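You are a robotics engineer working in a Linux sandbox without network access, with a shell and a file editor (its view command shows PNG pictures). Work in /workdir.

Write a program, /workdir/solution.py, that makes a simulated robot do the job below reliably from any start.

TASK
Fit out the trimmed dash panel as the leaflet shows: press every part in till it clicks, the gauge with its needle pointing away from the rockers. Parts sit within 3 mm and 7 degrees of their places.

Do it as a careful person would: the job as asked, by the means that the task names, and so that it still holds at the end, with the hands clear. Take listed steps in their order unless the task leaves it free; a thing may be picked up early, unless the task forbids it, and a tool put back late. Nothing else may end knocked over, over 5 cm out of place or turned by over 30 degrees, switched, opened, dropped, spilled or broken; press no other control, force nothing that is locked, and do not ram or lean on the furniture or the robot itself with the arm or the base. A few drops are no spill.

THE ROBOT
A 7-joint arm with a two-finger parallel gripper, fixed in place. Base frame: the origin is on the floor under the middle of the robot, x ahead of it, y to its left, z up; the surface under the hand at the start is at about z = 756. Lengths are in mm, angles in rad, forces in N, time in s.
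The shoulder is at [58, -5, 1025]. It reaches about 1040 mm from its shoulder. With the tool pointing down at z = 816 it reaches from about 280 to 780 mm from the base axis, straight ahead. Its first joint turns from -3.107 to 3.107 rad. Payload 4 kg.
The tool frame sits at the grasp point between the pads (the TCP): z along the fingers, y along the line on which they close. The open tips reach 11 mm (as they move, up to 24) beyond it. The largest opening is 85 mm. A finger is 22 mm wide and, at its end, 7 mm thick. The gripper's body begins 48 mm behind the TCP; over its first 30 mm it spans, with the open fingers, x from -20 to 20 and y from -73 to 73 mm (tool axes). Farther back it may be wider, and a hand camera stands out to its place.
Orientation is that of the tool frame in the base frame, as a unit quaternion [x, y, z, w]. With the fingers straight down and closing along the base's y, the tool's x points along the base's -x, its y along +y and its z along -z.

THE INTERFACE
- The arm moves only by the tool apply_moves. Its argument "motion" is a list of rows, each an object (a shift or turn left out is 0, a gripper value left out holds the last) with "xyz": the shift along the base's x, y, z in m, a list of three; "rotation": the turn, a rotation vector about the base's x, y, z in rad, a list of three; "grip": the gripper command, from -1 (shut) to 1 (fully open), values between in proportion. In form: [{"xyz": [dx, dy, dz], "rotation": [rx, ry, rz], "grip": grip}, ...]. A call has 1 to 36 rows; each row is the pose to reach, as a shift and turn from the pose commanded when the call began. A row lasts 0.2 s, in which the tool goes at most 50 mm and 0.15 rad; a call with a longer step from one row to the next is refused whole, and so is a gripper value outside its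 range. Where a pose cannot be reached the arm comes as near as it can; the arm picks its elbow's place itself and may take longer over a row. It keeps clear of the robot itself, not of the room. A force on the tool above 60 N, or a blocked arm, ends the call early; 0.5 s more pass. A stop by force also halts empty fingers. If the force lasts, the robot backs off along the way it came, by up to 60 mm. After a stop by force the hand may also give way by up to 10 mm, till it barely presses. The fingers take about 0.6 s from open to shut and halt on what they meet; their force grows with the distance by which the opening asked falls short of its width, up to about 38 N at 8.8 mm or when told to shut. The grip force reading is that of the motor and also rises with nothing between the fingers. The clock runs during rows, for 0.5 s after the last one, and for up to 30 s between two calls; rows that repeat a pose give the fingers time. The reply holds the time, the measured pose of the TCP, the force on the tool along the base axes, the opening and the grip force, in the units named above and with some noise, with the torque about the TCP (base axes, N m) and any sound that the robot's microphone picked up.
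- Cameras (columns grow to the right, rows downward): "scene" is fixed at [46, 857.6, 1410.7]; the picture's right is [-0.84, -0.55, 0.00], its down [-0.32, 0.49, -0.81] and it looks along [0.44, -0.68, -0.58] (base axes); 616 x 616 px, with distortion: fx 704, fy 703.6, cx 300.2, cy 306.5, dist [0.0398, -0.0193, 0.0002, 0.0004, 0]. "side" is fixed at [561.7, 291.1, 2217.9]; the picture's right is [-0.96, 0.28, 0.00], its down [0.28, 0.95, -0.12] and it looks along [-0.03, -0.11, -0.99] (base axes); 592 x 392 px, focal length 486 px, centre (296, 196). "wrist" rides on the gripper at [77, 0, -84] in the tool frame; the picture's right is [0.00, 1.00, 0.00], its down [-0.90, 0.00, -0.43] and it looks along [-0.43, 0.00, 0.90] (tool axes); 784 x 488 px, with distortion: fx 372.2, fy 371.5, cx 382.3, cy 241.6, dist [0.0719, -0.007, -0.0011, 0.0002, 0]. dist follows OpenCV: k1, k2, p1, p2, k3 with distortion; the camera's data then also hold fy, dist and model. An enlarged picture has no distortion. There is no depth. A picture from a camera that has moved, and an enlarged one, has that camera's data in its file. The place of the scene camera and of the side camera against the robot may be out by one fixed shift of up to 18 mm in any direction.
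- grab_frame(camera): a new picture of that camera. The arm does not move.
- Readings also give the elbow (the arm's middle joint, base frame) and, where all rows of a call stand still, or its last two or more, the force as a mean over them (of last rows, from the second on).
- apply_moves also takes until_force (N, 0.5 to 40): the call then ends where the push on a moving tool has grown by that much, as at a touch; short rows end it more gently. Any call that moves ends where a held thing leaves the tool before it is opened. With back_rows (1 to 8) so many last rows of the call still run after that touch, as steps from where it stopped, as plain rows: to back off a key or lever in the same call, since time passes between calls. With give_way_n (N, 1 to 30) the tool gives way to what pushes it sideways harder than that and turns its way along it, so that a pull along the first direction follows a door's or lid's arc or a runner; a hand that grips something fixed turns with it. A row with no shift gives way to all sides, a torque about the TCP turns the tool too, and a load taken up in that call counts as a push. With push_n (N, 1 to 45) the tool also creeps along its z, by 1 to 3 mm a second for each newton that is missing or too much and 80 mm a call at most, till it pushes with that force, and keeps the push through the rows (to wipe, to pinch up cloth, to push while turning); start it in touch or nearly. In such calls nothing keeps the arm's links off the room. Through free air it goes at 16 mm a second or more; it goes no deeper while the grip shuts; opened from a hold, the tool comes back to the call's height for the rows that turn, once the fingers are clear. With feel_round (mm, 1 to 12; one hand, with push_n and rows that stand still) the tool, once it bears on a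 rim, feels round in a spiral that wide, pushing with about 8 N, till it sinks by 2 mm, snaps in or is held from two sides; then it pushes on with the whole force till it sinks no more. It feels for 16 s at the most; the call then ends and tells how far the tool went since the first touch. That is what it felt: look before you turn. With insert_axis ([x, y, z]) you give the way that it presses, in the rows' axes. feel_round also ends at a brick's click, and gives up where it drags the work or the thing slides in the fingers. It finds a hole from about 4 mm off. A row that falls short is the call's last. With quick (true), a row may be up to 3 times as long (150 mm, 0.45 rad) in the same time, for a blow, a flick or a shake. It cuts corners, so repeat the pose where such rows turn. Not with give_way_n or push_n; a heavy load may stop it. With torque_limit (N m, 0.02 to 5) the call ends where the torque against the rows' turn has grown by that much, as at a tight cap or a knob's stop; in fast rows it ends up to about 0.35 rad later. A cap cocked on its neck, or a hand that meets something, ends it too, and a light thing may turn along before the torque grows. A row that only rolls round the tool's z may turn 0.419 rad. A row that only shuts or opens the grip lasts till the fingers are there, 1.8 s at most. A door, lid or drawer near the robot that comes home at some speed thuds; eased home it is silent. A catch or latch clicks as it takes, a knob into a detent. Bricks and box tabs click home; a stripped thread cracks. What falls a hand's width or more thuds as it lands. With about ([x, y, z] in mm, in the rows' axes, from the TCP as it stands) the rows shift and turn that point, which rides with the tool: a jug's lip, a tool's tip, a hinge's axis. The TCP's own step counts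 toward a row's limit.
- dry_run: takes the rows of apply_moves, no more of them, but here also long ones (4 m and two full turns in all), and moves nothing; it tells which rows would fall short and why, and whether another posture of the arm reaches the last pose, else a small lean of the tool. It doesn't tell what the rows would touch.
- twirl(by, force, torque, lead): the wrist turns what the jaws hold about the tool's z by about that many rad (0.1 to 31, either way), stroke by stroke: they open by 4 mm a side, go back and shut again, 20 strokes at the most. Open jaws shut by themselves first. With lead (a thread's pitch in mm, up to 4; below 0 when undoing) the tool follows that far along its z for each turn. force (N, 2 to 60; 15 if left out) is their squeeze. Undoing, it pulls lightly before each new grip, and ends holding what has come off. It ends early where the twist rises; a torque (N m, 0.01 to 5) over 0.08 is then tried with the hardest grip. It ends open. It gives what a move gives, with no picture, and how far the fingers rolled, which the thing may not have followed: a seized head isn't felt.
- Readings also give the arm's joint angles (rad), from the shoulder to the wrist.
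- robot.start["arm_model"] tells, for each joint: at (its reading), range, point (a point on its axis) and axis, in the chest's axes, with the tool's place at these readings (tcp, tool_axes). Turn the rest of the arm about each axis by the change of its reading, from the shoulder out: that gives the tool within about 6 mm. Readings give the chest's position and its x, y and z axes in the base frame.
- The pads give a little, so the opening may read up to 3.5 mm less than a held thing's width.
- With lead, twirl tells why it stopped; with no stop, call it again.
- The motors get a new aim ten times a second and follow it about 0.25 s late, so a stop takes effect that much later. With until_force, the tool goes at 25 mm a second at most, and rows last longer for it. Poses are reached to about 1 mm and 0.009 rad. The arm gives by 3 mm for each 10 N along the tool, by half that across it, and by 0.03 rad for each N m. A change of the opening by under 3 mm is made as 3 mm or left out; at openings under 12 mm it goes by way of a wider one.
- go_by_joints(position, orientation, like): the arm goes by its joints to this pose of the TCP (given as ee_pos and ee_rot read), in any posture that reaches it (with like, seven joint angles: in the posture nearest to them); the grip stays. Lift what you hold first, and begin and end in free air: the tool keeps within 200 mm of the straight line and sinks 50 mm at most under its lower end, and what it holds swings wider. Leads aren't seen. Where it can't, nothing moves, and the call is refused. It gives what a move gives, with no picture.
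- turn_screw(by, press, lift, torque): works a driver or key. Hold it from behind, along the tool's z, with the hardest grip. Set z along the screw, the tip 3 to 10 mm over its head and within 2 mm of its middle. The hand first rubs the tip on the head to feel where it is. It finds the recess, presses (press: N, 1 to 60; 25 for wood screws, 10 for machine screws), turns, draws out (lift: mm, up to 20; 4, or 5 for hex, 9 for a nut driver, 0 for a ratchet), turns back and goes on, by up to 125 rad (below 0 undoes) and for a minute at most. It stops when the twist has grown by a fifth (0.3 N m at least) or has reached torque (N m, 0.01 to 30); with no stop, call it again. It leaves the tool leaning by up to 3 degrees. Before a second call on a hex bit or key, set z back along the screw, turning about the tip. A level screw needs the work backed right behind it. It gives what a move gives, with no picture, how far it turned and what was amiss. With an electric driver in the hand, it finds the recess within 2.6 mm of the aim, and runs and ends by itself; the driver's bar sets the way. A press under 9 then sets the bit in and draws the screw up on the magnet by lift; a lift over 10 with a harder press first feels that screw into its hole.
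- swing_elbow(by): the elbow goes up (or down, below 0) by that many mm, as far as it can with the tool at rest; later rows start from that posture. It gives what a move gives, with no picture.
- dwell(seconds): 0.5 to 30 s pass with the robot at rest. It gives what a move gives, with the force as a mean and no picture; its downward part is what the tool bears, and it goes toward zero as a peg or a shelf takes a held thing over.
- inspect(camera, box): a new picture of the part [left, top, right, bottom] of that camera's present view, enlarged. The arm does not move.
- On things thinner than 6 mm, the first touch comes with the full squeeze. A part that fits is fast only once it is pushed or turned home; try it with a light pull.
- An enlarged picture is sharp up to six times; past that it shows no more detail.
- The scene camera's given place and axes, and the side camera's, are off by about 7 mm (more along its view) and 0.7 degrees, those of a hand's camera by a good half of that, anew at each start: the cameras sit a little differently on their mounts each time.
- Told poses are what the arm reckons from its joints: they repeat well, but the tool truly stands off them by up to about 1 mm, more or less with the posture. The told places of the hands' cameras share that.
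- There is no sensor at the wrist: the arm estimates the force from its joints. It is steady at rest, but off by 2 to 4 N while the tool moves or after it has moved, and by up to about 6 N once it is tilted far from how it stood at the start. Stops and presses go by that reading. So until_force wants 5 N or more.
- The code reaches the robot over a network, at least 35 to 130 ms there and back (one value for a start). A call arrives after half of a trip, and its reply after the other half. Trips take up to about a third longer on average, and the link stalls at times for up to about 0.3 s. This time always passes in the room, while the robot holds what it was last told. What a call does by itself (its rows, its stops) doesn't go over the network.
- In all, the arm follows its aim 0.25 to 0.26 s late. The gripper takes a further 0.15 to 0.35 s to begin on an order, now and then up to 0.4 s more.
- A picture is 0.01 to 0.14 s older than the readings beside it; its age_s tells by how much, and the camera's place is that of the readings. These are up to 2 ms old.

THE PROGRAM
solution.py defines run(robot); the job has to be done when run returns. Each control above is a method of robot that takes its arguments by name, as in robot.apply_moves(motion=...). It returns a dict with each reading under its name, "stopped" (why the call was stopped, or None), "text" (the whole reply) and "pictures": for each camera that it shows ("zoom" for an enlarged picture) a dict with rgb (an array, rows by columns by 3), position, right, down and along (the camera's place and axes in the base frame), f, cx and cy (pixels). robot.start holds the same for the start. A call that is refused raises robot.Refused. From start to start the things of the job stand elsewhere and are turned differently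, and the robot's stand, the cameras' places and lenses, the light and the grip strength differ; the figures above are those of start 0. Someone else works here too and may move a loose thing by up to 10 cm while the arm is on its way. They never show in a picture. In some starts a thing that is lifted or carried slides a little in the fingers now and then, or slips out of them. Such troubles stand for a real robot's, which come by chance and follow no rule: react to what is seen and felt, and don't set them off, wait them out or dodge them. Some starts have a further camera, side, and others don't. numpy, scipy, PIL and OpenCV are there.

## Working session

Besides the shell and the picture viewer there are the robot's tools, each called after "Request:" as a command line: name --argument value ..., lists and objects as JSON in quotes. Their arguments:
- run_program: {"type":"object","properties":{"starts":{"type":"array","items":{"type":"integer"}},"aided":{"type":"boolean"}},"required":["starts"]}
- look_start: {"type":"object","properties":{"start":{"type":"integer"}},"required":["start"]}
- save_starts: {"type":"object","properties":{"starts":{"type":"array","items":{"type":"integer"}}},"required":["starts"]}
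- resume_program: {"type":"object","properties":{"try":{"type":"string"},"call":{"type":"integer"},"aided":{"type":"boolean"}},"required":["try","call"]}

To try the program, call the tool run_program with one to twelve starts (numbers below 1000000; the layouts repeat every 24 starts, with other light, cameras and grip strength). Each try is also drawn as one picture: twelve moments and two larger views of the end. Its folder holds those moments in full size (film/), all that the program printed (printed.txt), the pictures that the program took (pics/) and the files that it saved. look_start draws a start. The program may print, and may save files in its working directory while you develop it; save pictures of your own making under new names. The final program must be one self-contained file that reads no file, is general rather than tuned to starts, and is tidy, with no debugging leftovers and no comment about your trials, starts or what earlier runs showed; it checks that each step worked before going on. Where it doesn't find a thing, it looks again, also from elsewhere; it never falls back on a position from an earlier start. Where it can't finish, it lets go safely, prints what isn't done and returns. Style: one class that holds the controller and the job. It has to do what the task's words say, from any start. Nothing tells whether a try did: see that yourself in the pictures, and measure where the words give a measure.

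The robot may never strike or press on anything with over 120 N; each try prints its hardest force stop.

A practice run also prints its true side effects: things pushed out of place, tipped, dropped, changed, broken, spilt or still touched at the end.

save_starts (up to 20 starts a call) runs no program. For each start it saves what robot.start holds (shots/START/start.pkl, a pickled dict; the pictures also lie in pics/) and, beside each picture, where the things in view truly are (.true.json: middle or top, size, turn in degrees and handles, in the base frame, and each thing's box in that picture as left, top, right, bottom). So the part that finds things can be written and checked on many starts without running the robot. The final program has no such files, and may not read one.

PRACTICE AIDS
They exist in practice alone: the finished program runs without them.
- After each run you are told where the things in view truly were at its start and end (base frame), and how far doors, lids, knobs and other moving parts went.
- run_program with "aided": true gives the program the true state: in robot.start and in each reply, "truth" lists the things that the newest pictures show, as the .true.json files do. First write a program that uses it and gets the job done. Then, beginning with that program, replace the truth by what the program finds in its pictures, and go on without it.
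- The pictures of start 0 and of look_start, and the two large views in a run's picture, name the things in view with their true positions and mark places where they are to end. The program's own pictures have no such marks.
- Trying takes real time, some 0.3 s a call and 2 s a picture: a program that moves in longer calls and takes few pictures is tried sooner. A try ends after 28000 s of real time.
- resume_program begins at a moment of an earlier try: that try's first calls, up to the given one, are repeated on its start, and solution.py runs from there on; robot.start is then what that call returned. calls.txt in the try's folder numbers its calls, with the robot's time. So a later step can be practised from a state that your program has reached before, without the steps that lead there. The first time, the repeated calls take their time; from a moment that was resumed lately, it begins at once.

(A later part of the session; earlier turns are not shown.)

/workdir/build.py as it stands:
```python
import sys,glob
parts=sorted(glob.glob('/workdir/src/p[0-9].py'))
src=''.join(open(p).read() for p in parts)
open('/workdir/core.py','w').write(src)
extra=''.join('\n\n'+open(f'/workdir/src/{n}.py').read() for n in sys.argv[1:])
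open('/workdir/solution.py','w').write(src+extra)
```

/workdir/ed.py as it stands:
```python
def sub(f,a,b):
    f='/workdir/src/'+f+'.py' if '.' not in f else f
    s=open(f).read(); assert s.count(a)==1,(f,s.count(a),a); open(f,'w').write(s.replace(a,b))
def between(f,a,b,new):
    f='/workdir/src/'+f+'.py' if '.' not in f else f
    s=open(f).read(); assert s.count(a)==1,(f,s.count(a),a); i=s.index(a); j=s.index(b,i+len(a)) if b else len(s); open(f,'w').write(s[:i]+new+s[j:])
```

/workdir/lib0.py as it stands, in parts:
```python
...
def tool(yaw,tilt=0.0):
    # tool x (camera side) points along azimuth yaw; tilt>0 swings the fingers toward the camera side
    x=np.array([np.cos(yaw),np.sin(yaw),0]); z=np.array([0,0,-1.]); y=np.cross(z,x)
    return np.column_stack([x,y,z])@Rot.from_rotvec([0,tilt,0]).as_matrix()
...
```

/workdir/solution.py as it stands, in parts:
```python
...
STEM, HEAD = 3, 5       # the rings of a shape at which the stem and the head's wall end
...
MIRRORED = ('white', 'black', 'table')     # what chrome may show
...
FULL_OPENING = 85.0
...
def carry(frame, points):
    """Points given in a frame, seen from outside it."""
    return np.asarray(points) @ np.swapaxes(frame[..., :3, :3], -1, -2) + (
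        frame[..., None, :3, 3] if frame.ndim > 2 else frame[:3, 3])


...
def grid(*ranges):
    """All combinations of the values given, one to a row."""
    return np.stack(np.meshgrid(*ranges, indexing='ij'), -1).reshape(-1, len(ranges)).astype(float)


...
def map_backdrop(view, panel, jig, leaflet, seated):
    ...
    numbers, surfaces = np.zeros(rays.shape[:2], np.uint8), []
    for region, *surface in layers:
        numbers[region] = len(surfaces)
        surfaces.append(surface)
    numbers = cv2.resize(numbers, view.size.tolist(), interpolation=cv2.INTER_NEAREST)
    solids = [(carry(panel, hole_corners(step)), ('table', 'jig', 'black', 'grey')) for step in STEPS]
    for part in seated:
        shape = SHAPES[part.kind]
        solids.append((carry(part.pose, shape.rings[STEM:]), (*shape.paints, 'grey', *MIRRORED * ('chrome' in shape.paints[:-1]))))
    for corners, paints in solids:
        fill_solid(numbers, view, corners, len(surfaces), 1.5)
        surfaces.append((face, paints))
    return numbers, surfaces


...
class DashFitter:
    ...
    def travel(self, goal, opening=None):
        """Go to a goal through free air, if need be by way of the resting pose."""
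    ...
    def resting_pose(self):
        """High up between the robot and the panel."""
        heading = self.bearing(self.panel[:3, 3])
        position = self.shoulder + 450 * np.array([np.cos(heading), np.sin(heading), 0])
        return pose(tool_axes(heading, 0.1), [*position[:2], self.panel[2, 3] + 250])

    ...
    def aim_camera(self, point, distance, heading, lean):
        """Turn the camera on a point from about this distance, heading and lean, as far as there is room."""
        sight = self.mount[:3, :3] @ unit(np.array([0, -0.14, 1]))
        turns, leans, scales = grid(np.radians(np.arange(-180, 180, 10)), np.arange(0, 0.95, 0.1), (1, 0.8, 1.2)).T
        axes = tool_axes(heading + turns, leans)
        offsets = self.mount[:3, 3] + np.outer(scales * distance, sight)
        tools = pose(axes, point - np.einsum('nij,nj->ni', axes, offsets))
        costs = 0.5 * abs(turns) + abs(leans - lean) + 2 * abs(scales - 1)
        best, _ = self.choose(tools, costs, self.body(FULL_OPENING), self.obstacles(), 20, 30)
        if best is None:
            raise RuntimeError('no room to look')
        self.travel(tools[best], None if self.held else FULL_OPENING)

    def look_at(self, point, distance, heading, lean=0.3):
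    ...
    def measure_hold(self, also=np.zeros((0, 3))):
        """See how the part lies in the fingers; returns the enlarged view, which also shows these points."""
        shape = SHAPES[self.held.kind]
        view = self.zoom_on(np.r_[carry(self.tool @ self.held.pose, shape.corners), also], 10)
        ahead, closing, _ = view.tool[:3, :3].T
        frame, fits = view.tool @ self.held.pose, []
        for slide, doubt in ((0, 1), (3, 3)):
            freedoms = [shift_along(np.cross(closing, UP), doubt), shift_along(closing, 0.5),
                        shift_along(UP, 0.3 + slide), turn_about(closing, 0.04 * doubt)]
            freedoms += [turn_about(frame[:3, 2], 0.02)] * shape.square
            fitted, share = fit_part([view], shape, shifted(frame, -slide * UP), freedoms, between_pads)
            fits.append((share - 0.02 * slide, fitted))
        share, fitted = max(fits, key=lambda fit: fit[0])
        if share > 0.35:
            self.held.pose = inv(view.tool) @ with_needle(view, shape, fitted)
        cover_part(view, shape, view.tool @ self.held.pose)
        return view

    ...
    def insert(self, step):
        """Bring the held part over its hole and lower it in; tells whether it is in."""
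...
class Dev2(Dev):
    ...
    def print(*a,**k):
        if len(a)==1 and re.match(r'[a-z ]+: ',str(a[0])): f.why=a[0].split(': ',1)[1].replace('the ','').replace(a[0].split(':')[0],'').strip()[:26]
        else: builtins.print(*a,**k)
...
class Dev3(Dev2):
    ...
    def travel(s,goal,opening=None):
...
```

Request:
run_program --starts '[30,31,32,33,34,35]' --aided true

```text
start 30: the program ran to its end; ended at 1231 s after 665 calls; force stops 0; side effects: none; picture: runs/022_start30/film.png
truly, at the start (base frame, mm): round air vent middle [309.0, 669.0, 754.0], turned -65.0 degrees; round air vent middle [338.0, 569.0, 754.0], turned 24.0 degrees; round gauge middle [724.0, -5.0, 755.0], turned 46.0 degrees; orange horn button middle [734.0, 139.0, 754.0], turned 20.0 degrees; white accessory port middle [556.0, 49.0, 753.0], turned -42.0 degrees; cable grommet middle [157.0, 632.0, 749.0], turned 19.0 degrees; cable grommet middle [164.0, 289.0, 749.0], turned -110.0 degrees; white push clip middle [201.0, 362.0, 751.0], turned -142.0 degrees; white push clip middle [93.0, 485.0, 751.0], turned -111.0 degrees; white push clip middle [178.0, 546.0, 751.0], turned -9.0 degrees; white push clip middle [53.0, 390.0, 751.0], turned 136.0 degrees; red pilot lens middle [285.0, 148.0, 753.0], turned -35.0 degrees; red rocker middle [568.0, -112.0, 755.0], turned -93.0 degrees; yellow pilot lens middle [757.0, 88.0, 753.0], turned 61.0 degrees; yellow rocker middle [668.0, 218.0, 755.0], turned -36.0 degrees; green pilot lens middle [186.0, 239.0, 753.0], turned 83.0 degrees
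truly, at the end (base frame, mm): round air vent middle [380.0, 377.0, 786.0], turned -60.0 degrees; round air vent middle [519.0, 239.0, 786.0], turned 26.0 degrees; round gauge middle [453.0, 311.0, 784.0], turned -43.0 degrees; orange horn button middle [332.0, 343.0, 789.0], turned 19.0 degrees; white accessory port middle [485.0, 190.0, 786.0], turned -56.0 degrees; cable grommet middle [451.0, 161.0, 789.0], turned 14.0 degrees; cable grommet middle [303.0, 309.0, 789.0], turned -117.0 degrees; white push clip middle [265.0, 325.0, 787.0], turned -146.0 degrees; white push clip middle [468.0, 123.0, 787.0], turned -108.0 degrees; white push clip middle [578.0, 234.0, 787.0], turned 153.0 degrees; white push clip middle [375.0, 436.0, 787.0], turned 136.0 degrees; red pilot lens middle [376.0, 314.0, 789.0], turned -24.0 degrees; red rocker middle [340.0, 279.0, 787.0], turned -44.0 degrees; yellow pilot lens middle [402.0, 287.0, 789.0], turned 59.0 degrees; yellow rocker middle [367.0, 252.0, 787.0], turned -46.0 degrees; green pilot lens middle [429.0, 260.0, 789.0], turned 104.0 degrees
> vent #43 84s x0.95 DROP R#54 S X#69:0.85^ snap@25
> red lens #108 87s x0.78 DROP R#119 S X#134:0.72^ F[] snap@23
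> blue lens #187 172s x0.77? DROP R#198 S X#213:0.42!-1.0^? X#223:0.79grommet X#233:0.66!0.2^? PINCHl-0.0,w0.0,b6.0 R#238D#239 S X#258:0.66!0.2? snap@21
> green rocker #309 221s x0.84? DROP R#320 S*3 X#339:0.68!0.1^? R#339[no room to grasp] S X#355:0.70!0.1^? PINCHl-0.0,w0.0,b0.5 R#360D#361 S X#380:0.75!0.1? snap@23
> port #436 92s x0.78 DROP R#446 S*4 X#467:0.71!0.1 snap@21
> grommet #482 73s x0.93 DROP R#492 S X#507:0.84 snap@22
> clip #558 74s x0.84 DROP R#569 S X#584:0.77!0.4^ snap@17
> clip #621 72s x0.79 DROP R#632 S X#648:0.77^ snap@22
All parts have clicked in.
cpu 187.1 calls 665 t 1231.1 feels 1 swings 5

start 31: the program ran to its end; ended at 499 s after 245 calls; force stops 0; side effects: none; picture: runs/022_start31/film.png
truly, at the start (base frame, mm): round air vent middle [66.0, 450.0, 754.0], turned -123.0 degrees; round air vent middle [207.0, 651.0, 754.0], turned -144.0 degrees; round gauge middle [691.0, 145.0, 755.0], turned -178.0 degrees; orange horn button middle [472.0, 89.0, 754.0], turned 37.0 degrees; white accessory port middle [754.0, 52.0, 753.0], turned 29.0 degrees; cable grommet middle [122.0, 563.0, 749.0], turned 134.0 degrees; cable grommet middle [262.0, 522.0, 749.0], turned 40.0 degrees; white push clip middle [31.0, 624.0, 751.0], turned 0.0 degrees; white push clip middle [286.0, 645.0, 751.0], turned 64.0 degrees; white push clip middle [337.0, 187.0, 751.0], turned -126.0 degrees; white push clip middle [248.0, 272.0, 751.0], turned -45.0 degrees; red pilot lens middle [667.0, -71.0, 753.0], turned -13.0 degrees; red rocker middle [557.0, 422.0, 755.0], turned 75.0 degrees; yellow pilot lens middle [409.0, 181.0, 753.0], turned 106.0 degrees; yellow rocker middle [198.0, 333.0, 755.0], turned -92.0 degrees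; green pilot lens middle [610.0, 178.0, 753.0], turned -47.0 degrees
truly, at the end (base frame, mm): round air vent middle [519.0, 310.0, 786.0], turned -123.0 degrees; round air vent middle [380.0, 448.0, 786.0], turned -141.0 degrees; round gauge middle [453.0, 382.0, 784.0], turned -46.0 degrees; orange horn button middle [472.0, 89.0, 754.0], turned 37.0 degrees; white accessory port middle [754.0, 52.0, 753.0], turned 29.0 degrees; cable grommet middle [122.0, 563.0, 749.0], turned 134.0 degrees; cable grommet middle [262.0, 522.0, 749.0], turned 40.0 degrees; white push clip middle [31.0, 624.0, 751.0], turned 0.0 degrees; white push clip middle [286.0, 645.0, 751.0], turned 64.0 degrees; white push clip middle [337.0, 187.0, 751.0], turned -126.0 degrees; white push clip middle [248.0, 272.0, 751.0], turned -45.0 degrees; red pilot lens middle [441.0, 246.0, 766.0], turned 164.0 degrees; red rocker middle [557.0, 422.0, 755.0], turned 75.0 degrees; yellow pilot lens middle [409.0, 181.0, 753.0], turned 106.0 degrees; yellow rocker middle [198.0, 333.0, 755.0], turned -92.0 degrees; green pilot lens middle [610.0, 178.0, 753.0], turned -47.0 degrees
> vent #43 136s x0.95 R#48[is no longer where it was] S X#63:0.89 DROP R#71 S X#86:0.86^ snap@23
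> red lens #126 244s x0.72 DROP R#137 S*13 X#176:0.63red rocker S S X#190:0.77grommet S*9 X#218:0.57red rocker S*12 S
Stopped, as no red lens was found.
Not fitted: red lens, yellow lens, green lens, blue lens, red rocker, yellow rocker, green rocker, blue rocker, horn, port, grommet, grommet, clip, clip, clip, clip.
cpu 92.4 calls 245 t 499.1 feels 0 swings 0

start 32: the program ran to its end; ended at 1817 s after 1017 calls; force stops 0; side effects: dp clip3 on the floor; picture: runs/022_start32/film.png
truly, at the start (base frame, mm): round air vent middle [382.0, 708.0, 754.0], turned -166.0 degrees; round air vent middle [177.0, 590.0, 754.0], turned 134.0 degrees; round gauge middle [663.0, 95.0, 755.0], turned -168.0 degrees; orange horn button middle [692.0, 304.0, 754.0], turned -106.0 degrees; white accessory port middle [526.0, -24.0, 753.0], turned 25.0 degrees; cable grommet middle [286.0, 470.0, 749.0], turned -146.0 degrees; cable grommet middle [351.0, 636.0, 749.0], turned 54.0 degrees; white push clip middle [312.0, 518.0, 751.0], turned 134.0 degrees; white push clip middle [332.0, 588.0, 751.0], turned -46.0 degrees; white push clip middle [393.0, 558.0, 751.0], turned -178.0 degrees; white push clip middle [44.0, 557.0, 751.0], turned 126.0 degrees; red pilot lens middle [687.0, 220.0, 753.0], turned -45.0 degrees; red rocker middle [451.0, 97.0, 755.0], turned -21.0 degrees; yellow pilot lens middle [834.0, 299.0, 753.0], turned 150.0 degrees; yellow rocker middle [590.0, 401.0, 755.0], turned 88.0 degrees; green pilot lens middle [687.0, 16.0, 753.0], turned -51.0 degrees
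truly, at the end (base frame, mm): round air vent middle [415.0, 412.0, 786.0], turned -168.0 degrees; round air vent middle [554.0, 274.0, 786.0], turned 54.0 degrees; round gauge middle [488.0, 347.0, 784.0], turned -46.0 degrees; orange horn button middle [367.0, 378.0, 789.0], turned -108.0 degrees; white accessory port middle [520.0, 226.0, 786.0], turned 23.0 degrees; cable grommet middle [337.0, 344.0, 789.0], turned -145.0 degrees; cable grommet middle [487.0, 196.0, 789.0], turned -46.0 degrees; white push clip middle [300.0, 360.0, 787.0], turned 94.0 degrees; white push clip middle [410.0, 471.0, 787.0], turned -49.0 degrees; white push clip middle [613.0, 269.0, 787.0], turned 173.0 degrees; white push clip middle [1031.0, 254.0, 7.0], turned -38.0 degrees; red pilot lens middle [410.0, 349.0, 789.0], turned 156.0 degrees; red rocker middle [375.0, 314.0, 787.0], turned -44.0 degrees; yellow pilot lens middle [437.0, 322.0, 789.0], turned 128.0 degrees; yellow rocker middle [402.0, 287.0, 787.0], turned 136.0 degrees; green pilot lens middle [464.0, 296.0, 789.0], turned -52.0 degrees
> vent #44 88s x0.87 DROP R#55 S X#70:0.75^ snap@23
> red lens #109 176s x0.76 DROP R#120 S X#135:0.60!0.2^ PINCHl0.0,w0.0,b0.0 R#140D#141 S X#160:0.55!0.2 S*3 X#177:0.59!0.2 F snap@20
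> blue lens #233 170s x0.72? DROP R#244 S X#261:0.60!-0.1? R#264[fingers met something besi] S X#279:0.58!-0.1? R#284D#285 S X#305:0.57!0.2? snap@19
> green rocker #358 222s x0.74? DROP R#369 S X#385:0.55!0.1? S*3 X#402:0.62!0.1? PINCHl-0.0,w0.0,b-4.2 R#407D#408 S X#427:0.60!0.2? snap@24
> port #484 161s S X#496:0.66 DROP R#504 S X#520:0.60!-1.0 R#525D#526 S X#547:0.56!0.1 snap@20
> grommet #564 128s x0.86 DROP R#574 S X#589:0.59!-1.0 R#594D#595 S X#614:0.70 snap@22
> grommet #629 64s X#639:0.61!0.4 F snap@29
> clip #677 73s x0.82 DROP R#688 S X#704:0.58^{WRONG 1,15} snap@22
> clip #740 399s x0.82 DROP R#751 S*8 X#779:0.26!-0.8^{WRONG 187,144} X#788:0.33!0.1{WRONG 187,86} S*4 X#805:0.30!-0.4{WRONG 187,113} S*6 X#827:0.36!0.0{WRONG 186,89} X#836:0.26!-0.4^{WRONG 186,113} X#845:0.39!0.1{WRONG 187,85} S X#856:0.21!-0.1{WRONG 212,95} X#865:0.20!0.8^{WRONG 185,40} X#874:0.22!-0.4{WRONG 184,111} X#883:0.24!-0.4^{WRONG 186
Stopped, as the clip could not be fitted.
Not fitted: clip.
cpu 301.5 calls 1017 t 1816.7 feels 2 swings 13

start 33: the program ran to its end; ended at 1226 s after 705 calls; force stops 0; side effects: none; picture: runs/022_start33/film.png
truly, at the start (base frame, mm): round air vent middle [792.0, 381.0, 754.0], turned 32.0 degrees; round air vent middle [605.0, 350.0, 754.0], turned -150.0 degrees; round gauge middle [380.0, -306.0, 755.0], turned 73.0 degrees; orange horn button middle [827.0, -253.0, 754.0], turned -102.0 degrees; white accessory port middle [650.0, -400.0, 753.0], turned 31.0 degrees; cable grommet middle [677.0, 511.0, 749.0], turned 41.0 degrees; cable grommet middle [387.0, 421.0, 749.0], turned 64.0 degrees; white push clip middle [512.0, 331.0, 751.0], turned -147.0 degrees; white push clip middle [485.0, 552.0, 751.0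], turned 124.0 degrees; white push clip middle [585.0, 475.0, 751.0], turned 112.0 degrees; white push clip middle [395.0, 17.0, 751.0], turned 42.0 degrees; red pilot lens middle [693.0, -463.0, 753.0], turned -30.0 degrees; red rocker middle [368.0, -192.0, 755.0], turned 157.0 degrees; yellow pilot lens middle [523.0, -386.0, 753.0], turned 76.0 degrees; yellow rocker middle [718.0, -217.0, 755.0], turned 172.0 degrees; green pilot lens middle [701.0, -31.0, 753.0], turned 106.0 degrees
truly, at the end (base frame, mm): round air vent middle [586.0, 148.0, 786.0], turned 42.0 degrees; round air vent middle [586.0, -48.0, 786.0], turned -142.0 degrees; round gauge middle [591.0, 50.0, 784.0], turned -89.0 degrees; orange horn button middle [528.0, 158.0, 789.0], turned -102.0 degrees; white accessory port middle [528.0, -58.0, 786.0], turned -157.0 degrees; cable grommet middle [483.0, 155.0, 789.0], turned -9.0 degrees; cable grommet middle [483.0, -55.0, 789.0], turned -71.0 degrees; white push clip middle [468.0, -93.0, 787.0], turned 173.0 degrees; white push clip middle [468.0, 193.0, 787.0], turned 133.0 degrees; white push clip middle [624.0, -93.0, 787.0], turned 112.0 degrees; white push clip middle [624.0, 193.0, 787.0], turned 46.0 degrees; red pilot lens middle [538.0, 107.0, 789.0], turned -48.0 degrees; red rocker middle [488.0, 107.0, 787.0], turned 90.0 degrees; yellow pilot lens middle [538.0, 69.0, 789.0], turned 82.0 degrees; yellow rocker middle [488.0, 69.0, 787.0], turned 90.0 degrees; green pilot lens middle [538.0, 31.0, 789.0], turned 79.0 degrees
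> vent #43 77s x0.93 DROP R#54 S X#69:0.82^ snap@24
> red lens #108 72s x0.69 DROP R#119 S X#134:0.76!0.2^ snap@17
> blue lens #190 121s x0.73? DROP R#201 S X#216:0.70!0.2? R#221D#222 S X#242:0.68? snap@17
> green rocker #296 76s x0.79? DROP R#307 S X#322:0.77^? snap@22
> port #374 128s x0.82 DROP R#385 S X#400:0.69!0.2 R#405D#406 S X#425:0.67!0.1 snap@19
> grommet #443 61s x0.93 DROP R#453 S X#468:0.79 snap@20
> grommet #483 52s X#493:0.79!0.4 snap@22
> clip #528 70s x0.80 DROP R#539 S X#554:0.76^ snap@15
> clip #591 230s x0.83 DROP R#602 S X#618:0.79!-0.7^ PINCHl-0.5,w0.0,b-0.6 R#623D#624 STOP#626[ the held thing left the t] thud@0 S X#640:0.77!-1.0 R#645D#646 S X#667:0.74!0.4 R#670[fingers met something besi] S X#687:0.77!0.4 snap@21
All parts have clicked in.
cpu 142.6 calls 705 t 1226.0 feels 1 swings 9

start 34: the program ran to its end; ended at 1446 s after 778 calls; force stops 0; side effects: none; picture: runs/022_start34/film.png
truly, at the start (base frame, mm): round air vent middle [215.0, 631.0, 754.0], turned -54.0 degrees; round air vent middle [465.0, 557.0, 754.0], turned -156.0 degrees; round gauge middle [892.0, 178.0, 755.0], turned -32.0 degrees; orange horn button middle [692.0, 206.0, 754.0], turned 168.0 degrees; white accessory port middle [693.0, -117.0, 753.0], turned 129.0 degrees; cable grommet middle [136.0, 330.0, 749.0], turned -18.0 degrees; cable grommet middle [303.0, 410.0, 749.0], turned 123.0 degrees; white push clip middle [136.0, 441.0, 751.0], turned 104.0 degrees; white push clip middle [418.0, 495.0, 751.0], turned 89.0 degrees; white push clip middle [276.0, 184.0, 751.0], turned 153.0 degrees; white push clip middle [66.0, 379.0, 751.0], turned 0.0 degrees; red pilot lens middle [467.0, 17.0, 753.0], turned -160.0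 degrees; red rocker middle [646.0, -196.0, 755.0], turned 147.0 degrees; yellow pilot lens middle [872.0, -23.0, 753.0], turned -163.0 degrees; yellow rocker middle [793.0, 107.0, 755.0], turned -137.0 degrees; green pilot lens middle [351.0, 116.0, 753.0], turned -69.0 degrees
truly, at the end (base frame, mm): round air vent middle [554.0, 203.0, 786.0], turned -43.0 degrees; round air vent middle [416.0, 342.0, 786.0], turned -154.0 degrees; round gauge middle [488.0, 276.0, 784.0], turned -44.0 degrees; orange horn button middle [368.0, 308.0, 789.0], turned 168.0 degrees; white accessory port middle [520.0, 155.0, 786.0], turned 7.0 degrees; cable grommet middle [487.0, 125.0, 789.0], turned -68.0 degrees; cable grommet middle [338.0, 274.0, 789.0], turned 128.0 degrees; white push clip middle [613.0, 198.0, 787.0], turned 103.0 degrees; white push clip middle [300.0, 290.0, 787.0], turned 72.0 degrees; white push clip middle [503.0, 88.0, 787.0], turned -152.0 degrees; white push clip middle [411.0, 400.0, 787.0], turned -4.0 degrees; red pilot lens middle [411.0, 279.0, 789.0], turned -161.0 degrees; red rocker middle [375.0, 243.0, 787.0], turned 135.0 degrees; yellow pilot lens middle [438.0, 252.0, 789.0], turned -162.0 degrees; yellow rocker middle [402.0, 217.0, 787.0], turned 135.0 degrees; green pilot lens middle [464.0, 225.0, 789.0], turned -68.0 degrees
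> vent #42 86s x0.97 DROP R#53 S X#68:0.88^ snap@25
> red lens #115 98s x0.72 R#120[is no longer where it was] S X#136:0.70 DROP R#144 S X#159:0.70^ snap@23
> blue lens #212 84s x0.62? DROP R#223 S*3 X#242:0.72!0.2? F snap@20
> green rocker #301 81s x0.78? DROP R#312 S X#328:0.78^? snap@24
> port #382 131s x0.80 DROP R#393 S X#408:0.65!0.1 R#413D#414 S X#433:0.69!0.1 snap@21
> grommet #451 80s x0.92 DROP R#462 S X#477:0.89 F snap@24
> grommet #493 172s X#504:0.78!-1.0 R#509D#510 S X#529:0.77!0.0 R#534D#535 S X#554:0.80!0.4 snap@22
> clip #590 125s x0.82 DROP R#601 S X#617:0.72!0.0^ R#622D#623 S X#642:0.68 snap@18
> clip #679 212s X#689:0.73!0.3 DROP R#697 S X#712:0.80!-0.6^ R#717[fingers did not close on] S X#733:0.85!-0.6^ PINCHl0.8,w0.0,b3.3 R#738D#739 S X#760:0.73!0.4 snap@21
All parts have clicked in.
cpu 172.1 calls 778 t 1445.7 feels 5 swings 11

start 35: the program ran to its end; ended at 1393 s after 766 calls; force stops 0; side effects: none; picture: runs/022_start35/film.png
truly, at the start (base frame, mm): round air vent middle [230.0, 554.0, 754.0], turned -74.0 degrees; round air vent middle [288.0, 436.0, 754.0], turned 25.0 degrees; round gauge middle [744.0, 113.0, 755.0], turned 21.0 degrees; orange horn button middle [868.0, 108.0, 754.0], turned -48.0 degrees; white accessory port middle [701.0, -90.0, 753.0], turned -169.0 degrees; cable grommet middle [367.0, 575.0, 749.0], turned -26.0 degrees; cable grommet middle [162.0, 502.0, 749.0], turned -125.0 degrees; white push clip middle [335.0, 85.0, 751.0], turned 19.0 degrees; white push clip middle [211.0, 266.0, 751.0], turned 17.0 degrees; white push clip middle [231.0, 392.0, 751.0], turned 137.0 degrees; white push clip middle [232.0, 232.0, 751.0], turned -104.0 degrees; red pilot lens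 middle [489.0, 37.0, 753.0], turned 173.0 degrees; red rocker middle [337.0, 151.0, 755.0], turned 129.0 degrees; yellow pilot lens middle [631.0, 153.0, 753.0], turned 123.0 degrees; yellow rocker middle [570.0, -119.0, 755.0], turned 134.0 degrees; green pilot lens middle [300.0, 191.0, 753.0], turned 33.0 degrees
truly, at the end (base frame, mm): round air vent middle [416.0, 341.0, 786.0], turned -73.0 degrees; round air vent middle [555.0, 203.0, 786.0], turned 25.0 degrees; round gauge middle [489.0, 276.0, 784.0], turned -44.0 degrees; orange horn button middle [368.0, 307.0, 789.0], turned -48.0 degrees; white accessory port middle [521.0, 155.0, 786.0], turned -143.0 degrees; cable grommet middle [338.0, 274.0, 789.0], turned -45.0 degrees; cable grommet middle [487.0, 125.0, 789.0], turned -126.0 degrees; white push clip middle [411.0, 400.0, 787.0], turned 40.0 degrees; white push clip middle [503.0, 88.0, 787.0], turned -35.0 degrees; white push clip middle [613.0, 198.0, 787.0], turned 136.0 degrees; white push clip middle [301.0, 290.0, 787.0], turned -131.0 degrees; red pilot lens middle [411.0, 278.0, 789.0], turned 158.0 degrees; red rocker middle [376.0, 243.0, 787.0], turned 135.0 degrees; yellow pilot lens middle [438.0, 252.0, 789.0], turned 154.0 degrees; yellow rocker middle [402.0, 216.0, 787.0], turned 135.0 degrees; green pilot lens middle [465.0, 225.0, 789.0], turned 12.0 degrees
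> vent #42 83s x0.95 DROP R#53 S X#68:0.82^ snap@25
> gauge #84 70s x0.81 R#89[is no longer where it was] S X#104:0.58 H0.77/1 snap@24
> red lens #124 117s x0.77 DROP R#135 S X#150:0.70!0.2 R#155D#156 S X#175:0.72!0.2 snap@18
> yellow lens #191 54s S X#204:0.73 snap@20
> blue lens #240 127s x0.78? DROP R#251 S X#266:0.71!0.2? R#271D#272 S X#291:0.71!0.2? snap@19
> green rocker #344 163s x0.91? DROP R#355 S*3 X#374:0.76!0.1? R#379D#380 S X#399:0.76!0.1? snap@21
> port #453 72s x0.80 DROP R#464 S X#480:0.74 snap@17
> grommet #496 73s x0.95 DROP R#506 S X#521:0.77 snap@20
> grommet #538 49s X#548:0.82 snap@19
> clip #583 73s x0.76 DROP R#594 S X#610:0.70 snap@13
> clip #625 46s X#635:0.74 snap@21
> clip #652 230s S*5 X#671:0.71!-1.0 R#676D#677 S X#698:0.79!-0.0 DROP R#706 S X#721:0.79!-0.0 R#726D#727 S X#748:0.78 snap@18
All parts have clicked in.
cpu 183.6 calls 766 t 1392.7 feels 0 swings 11
```

```bash
cd /workdir; tail -1 runs/022_start32/trace.txt | cut -c300-2000; grep -o "S X#[0-9]*:0.5[0-9][^ ]*" runs/022_start3*/trace.txt | wc -l; grep -h "^port\|^grommet" runs/022_start32/trace.txt | cut -c1-400; grep -h "^yellow lens" runs/022_start35/trace.txt
```

```text
} S X#856:0.21!-0.1{WRONG 212,95} X#865:0.20!0.8^{WRONG 185,40} X#874:0.22!-0.4{WRONG 184,111} X#883:0.24!-0.4^{WRONG 186,113} S X#894:0.18!0.0^{WRONG 212,90} X#903:0.35!-0.1{WRONG 187,95} X#912:0.30!-0.7{WRONG 187,137} X#921:0.25!0.4^{WRONG 185,66} S S R#925[no room to look] H-0.15 S R#930[no room to look] H-0.15 S R#935[no room to look] H-0.09 S R#940[no room to look] H-0.13 S R#945[no room to look] H-0.14 S R#950[no room to look] H-0.09 S R#955[no room to look] H-0.10 S R#960[no room to look] H-0.14 S R#965[no room to look] H-0.10 S R#970[no room to look] H-0.10 S R#975[no room to look] H-0.13 S R#980[no room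 to look] H-0.13 S R#985[no room to look] H-0.10 S R#990[no room to look] H-0.14 S R#995[no room to look] H-0.09 S R#1000[no room to look] H-0.15 S R#1005[no room to look] H-0.10 S R#1010[no room to look] H-0.14 S R#1015[no room to look]
10
port #484 161s S X#496:0.66 c0.82(0.1 0.8 0.5) l-0.0,w-2.0,b9.5 DROP R#504[dropped] H-0.17 S X#520:0.60!-1.0 c0.78(1.4 1.0 0.9) l-0.9,w0.2,b-3.0 R#525[must be grasped anew] DOWN#526 h0.69(0.7 0.2 0.2 0) H-0.17 S X#547:0.56!0.1 c0.69(-0.2 0.5 0.2) l1.0,w-2.4,b8.4 h0.78(-0.0 0.8 0.1 -1) p(0.3 1.6 -0.1) e(-0.1 0.2) snap@20
grommet #564 128s x0.86 c0.83(0.3 0.1 0.0) l0.0,w-0.2,b6.2 DROP R#574[dropped] H-0.20 S X#589:0.59!-1.0 c0.74(0.2 0.3 0.5) l1.0,w-1.5,b-2.5 R#594[must be grasped anew] DOWN#595 h0.82(0.1 0.8 0.1 -0) H-0.17 S X#614:0.70 c0.80(0.2 1.3 0.4) l-0.0,w-1.4,b5.7 h0.76(-0.0 1.0 0.0 -1) p(0.8 -0.1 -0.1) e(-0.2 0.0) snap@22
grommet #629 64s X#639:0.61!0.4 c0.77(-0.4 0.8 0.3) l0.9,w-2.1,b1.8 h0.80(-1.4 0.8 2.1 -1) p(1.1 1.6 -0.1) F e(-3.3 0.1) snap@29
yellow lens #191 54s S X#204:0.73 c0.79(-0.2 0.2 0.2) l0.0,w-0.3,b8.7 h0.82(0.2 0.2 0.1 0) p(0.2 -0.3 -0.0) e(0.6 -0.2) snap@20
```

View /workdir/runs/022_start32/film.png

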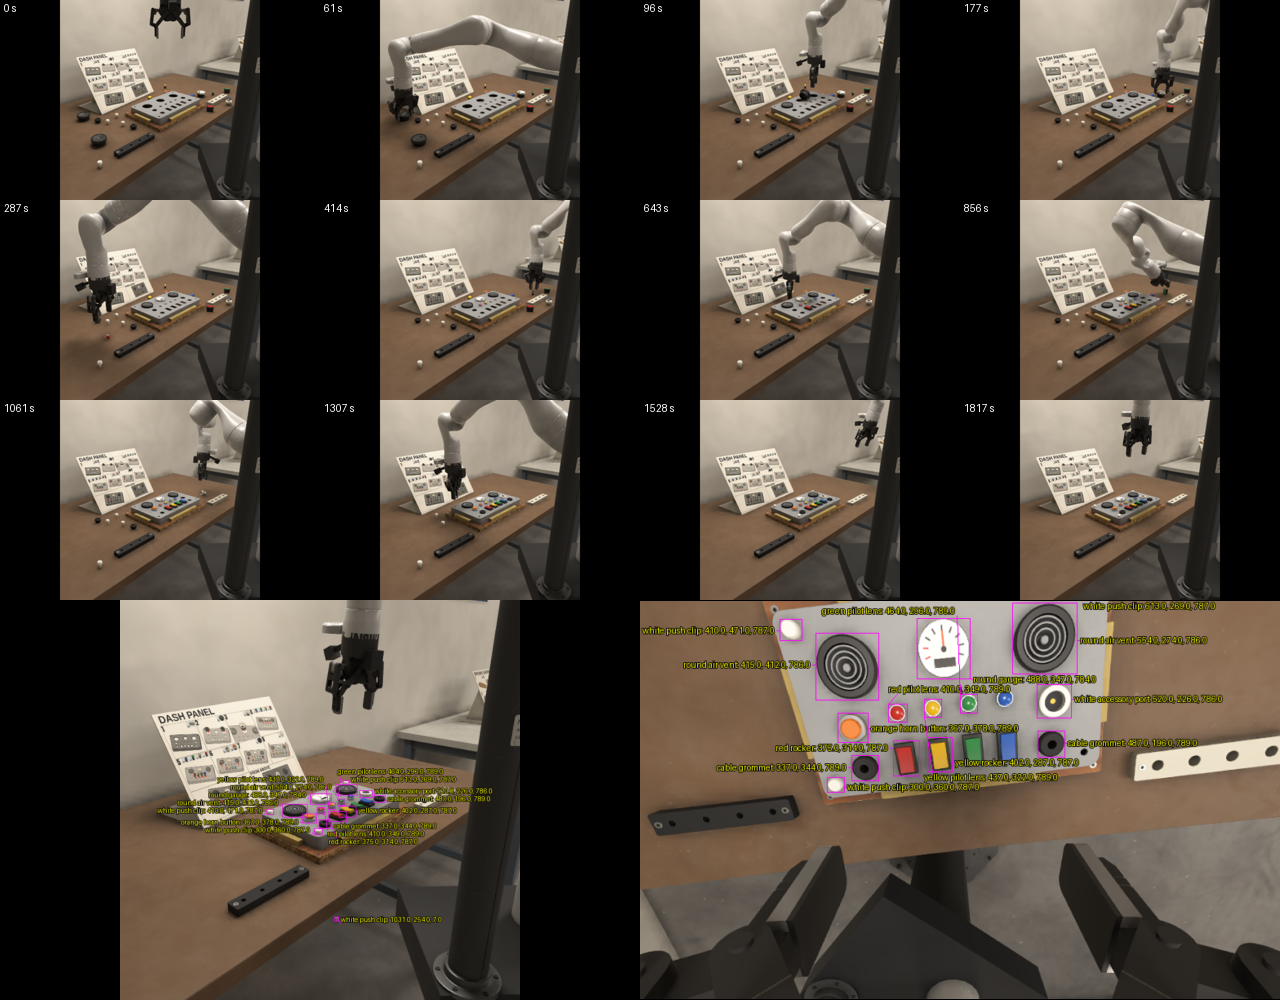

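```bash
cd /workdir && cat > /tmp/e.py <<'EOF'
import sys; sys.path.insert(0,'/workdir')
from ed import *
sub('p5','''        turns, leans, scales = grid(np.radians(np.arange(-180, 180, 10)), np.arange(0, 0.95, 0.1), (1, 0.8, 1.2)).T
''','''        turns, leans, scales = grid(np.radians(np.arange(-180, 180, 10)), np.arange(0, 0.95, 0.1),
                                    (1, 0.8, 1.2, 1.7)).T
''')
sub('p5','''        if best is None:
            raise RuntimeError('no room to look')
        self.travel(tools[best], None if self.held else FULL_OPENING)
''','''        self.travel(self.resting_pose() if best is None else tools[best], FULL_OPENING)
''')
sub('p3','''        solids.append((carry(part.pose, shape.rings[STEM:]), (*shape.paints, 'grey', *MIRRORED * ('chrome' in shape.paints[:-1]))))
''','''        mirrored = MIRRORED if 'chrome' in shape.paints[:-1] else ()
        solids.append((carry(part.pose, shape.rings[STEM:]), (*shape.paints, *mirrored, 'grey')))
''')
EOF
python /tmp/e.py && python build.py && awk 'length>120{print FILENAME": "FNR": "length}' solution.py; awk 'length>110' solution.py | wc -l; python -m pyflakes solution.py 2>&1 | head; python -m pycodestyle --max-line-length=120 solution.py 2>&1 | head; python - <<'EOF'
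import re,ast
s=open('/workdir/solution.py').read(); t=ast.parse(s)
names=[n.name for n in ast.walk(t) if isinstance(n,ast.FunctionDef)]+[x.id for n in t.body if isinstance(n,ast.Assign) for tt in n.targets for x in ast.walk(tt) if isinstance(x,ast.Name)]
print([n for n in names if len(re.findall(r'\b'+n+r'\b',s))<2])
attrs={n.attr for n in ast.walk(t) if isinstance(n,ast.Attribute) and isinstance(n.ctx,ast.Store)}|{k.arg for n in ast.walk(t) if isinstance(n,ast.Call) and getattr(n.func,'id','')=='SimpleNamespace' for k in n.keywords}
loads={n.attr for n in ast.walk(t) if isinstance(n,ast.Attribute) and isinstance(n.ctx,ast.Load)}
print(attrs-loads)
for f in ast.walk(t):
    if isinstance(f,ast.FunctionDef):
        st={n.id for n in ast.walk(f) if isinstance(n,ast.Name) and isinstance(n.ctx,ast.Store)}|{a.arg for a in f.args.args}
        ld={n.id for n in ast.walk(f) if isinstance(n,ast.Name) and isinstance(n.ctx,ast.Load)}
        if st-ld-{'_','self'}: print(f.name,st-ld-{'_','self'})
EOF
grep -n "look_at\|aim_camera" solution.py; grep -n "#" solution.py | grep -v "# ------"
```

```text
26
python3.13: No module named pyflakes
python3.13: No module named pycodestyle
['__init__']
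set()
measure_hold {'ahead'}
1177:    def aim_camera(self, point, distance, heading, lean):
1189:    def look_at(self, point, distance, heading, lean=0.3):
1190:        self.aim_camera(point, distance, heading, lean)
1214:            view = self.look_at(self.panel[:3, 3], 220, outward + side, lean)
1281:        return self.look_at(carry(self.panel, (x, y, -35)), 380, yaw_of(self.panel) + np.pi / 2 + aside)
1297:            yield self.look_at(place, 300, self.bearing(place) + aside, 0.1)
1305:        view = self.look_at(place, 175, *(tool_angles(grasp.tool) if grasp else (self.bearing(place), 0)))
1319:            views.append(self.look_at(place, 195, self.bearing(place) + aside + side, 0))
1604:        self.aim_camera(carry(seat, shape.waist), 165, self.bearing(seat[:3, 3]), 0)
21:# The leaflet's steps in their order: the part and its place on the panel.
28:# Each part's section from foot to top: radius (or half sizes), height, and the paint up to there.
55:STEM, HEAD = 3, 5       # the rings of a shape at which the stem and the head's wall end
56:ROCKER_SAG = 2.0        # of the middle of its cap
60:# How each paint looks against the table (see tones_of): its range of brightness, the ends of its
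61:# line of tints, and how far a tint strays from the line.
73:MIRRORED = ('white', 'black', 'table')     # what chrome may show
75:EDGE_TOLERANCE = 0.0021     # of a fit, as an angle seen from the camera
76:EDGE_STEP = 0.55            # between the samples across an edge, in tolerances
78:# The bench about the middle of the jig: middle, half sizes, top and the paints that the thing shows.
97:PUSH_STIFFNESS = 1.6    # N for each mm by which the tool is sent past a stop
1414:        # The part's axis in tool axes, and how far the fingertips reach past the contact either way along it.
1420:            costs += 0.6 * (across < -0.55)     # the camera would come down on the panel
1678:        # A part on its side should point so that the hand can lean along it for the next grasp.
```

```bash
cd /workdir && python - <<'EOF'
from ed import *
sub('p6',"        ahead, closing, _ = view.tool[:3, :3].T\n        frame, fits = view.tool @ self.held.pose, []\n","        closing, frame, fits = view.tool[:3, 1], view.tool @ self.held.pose, []\n")
EOF
python build.py && cp -r src bak/src_023 && python -c "import solution" && ls runs/022_start30 runs/022_start30/film | head -40; md5sum solution.py; wc solution.py
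```

```text
runs/022_start30:
calls.txt
film
film.png
log.pkl
pics
printed.txt
solution.py
trace.txt

runs/022_start30/film:
00_0s.png
01_45s.png
02_84s.png
03_124s.png
04_190s.png
05_274s.png
06_390s.png
07_546s.png
08_772s.png
09_912s.png
10_1070s.png
11_1231s.png
d0b4949e4dc01c7db6358da00d1e64b8  solution.py
 1770 11022 92394 solution.py
```

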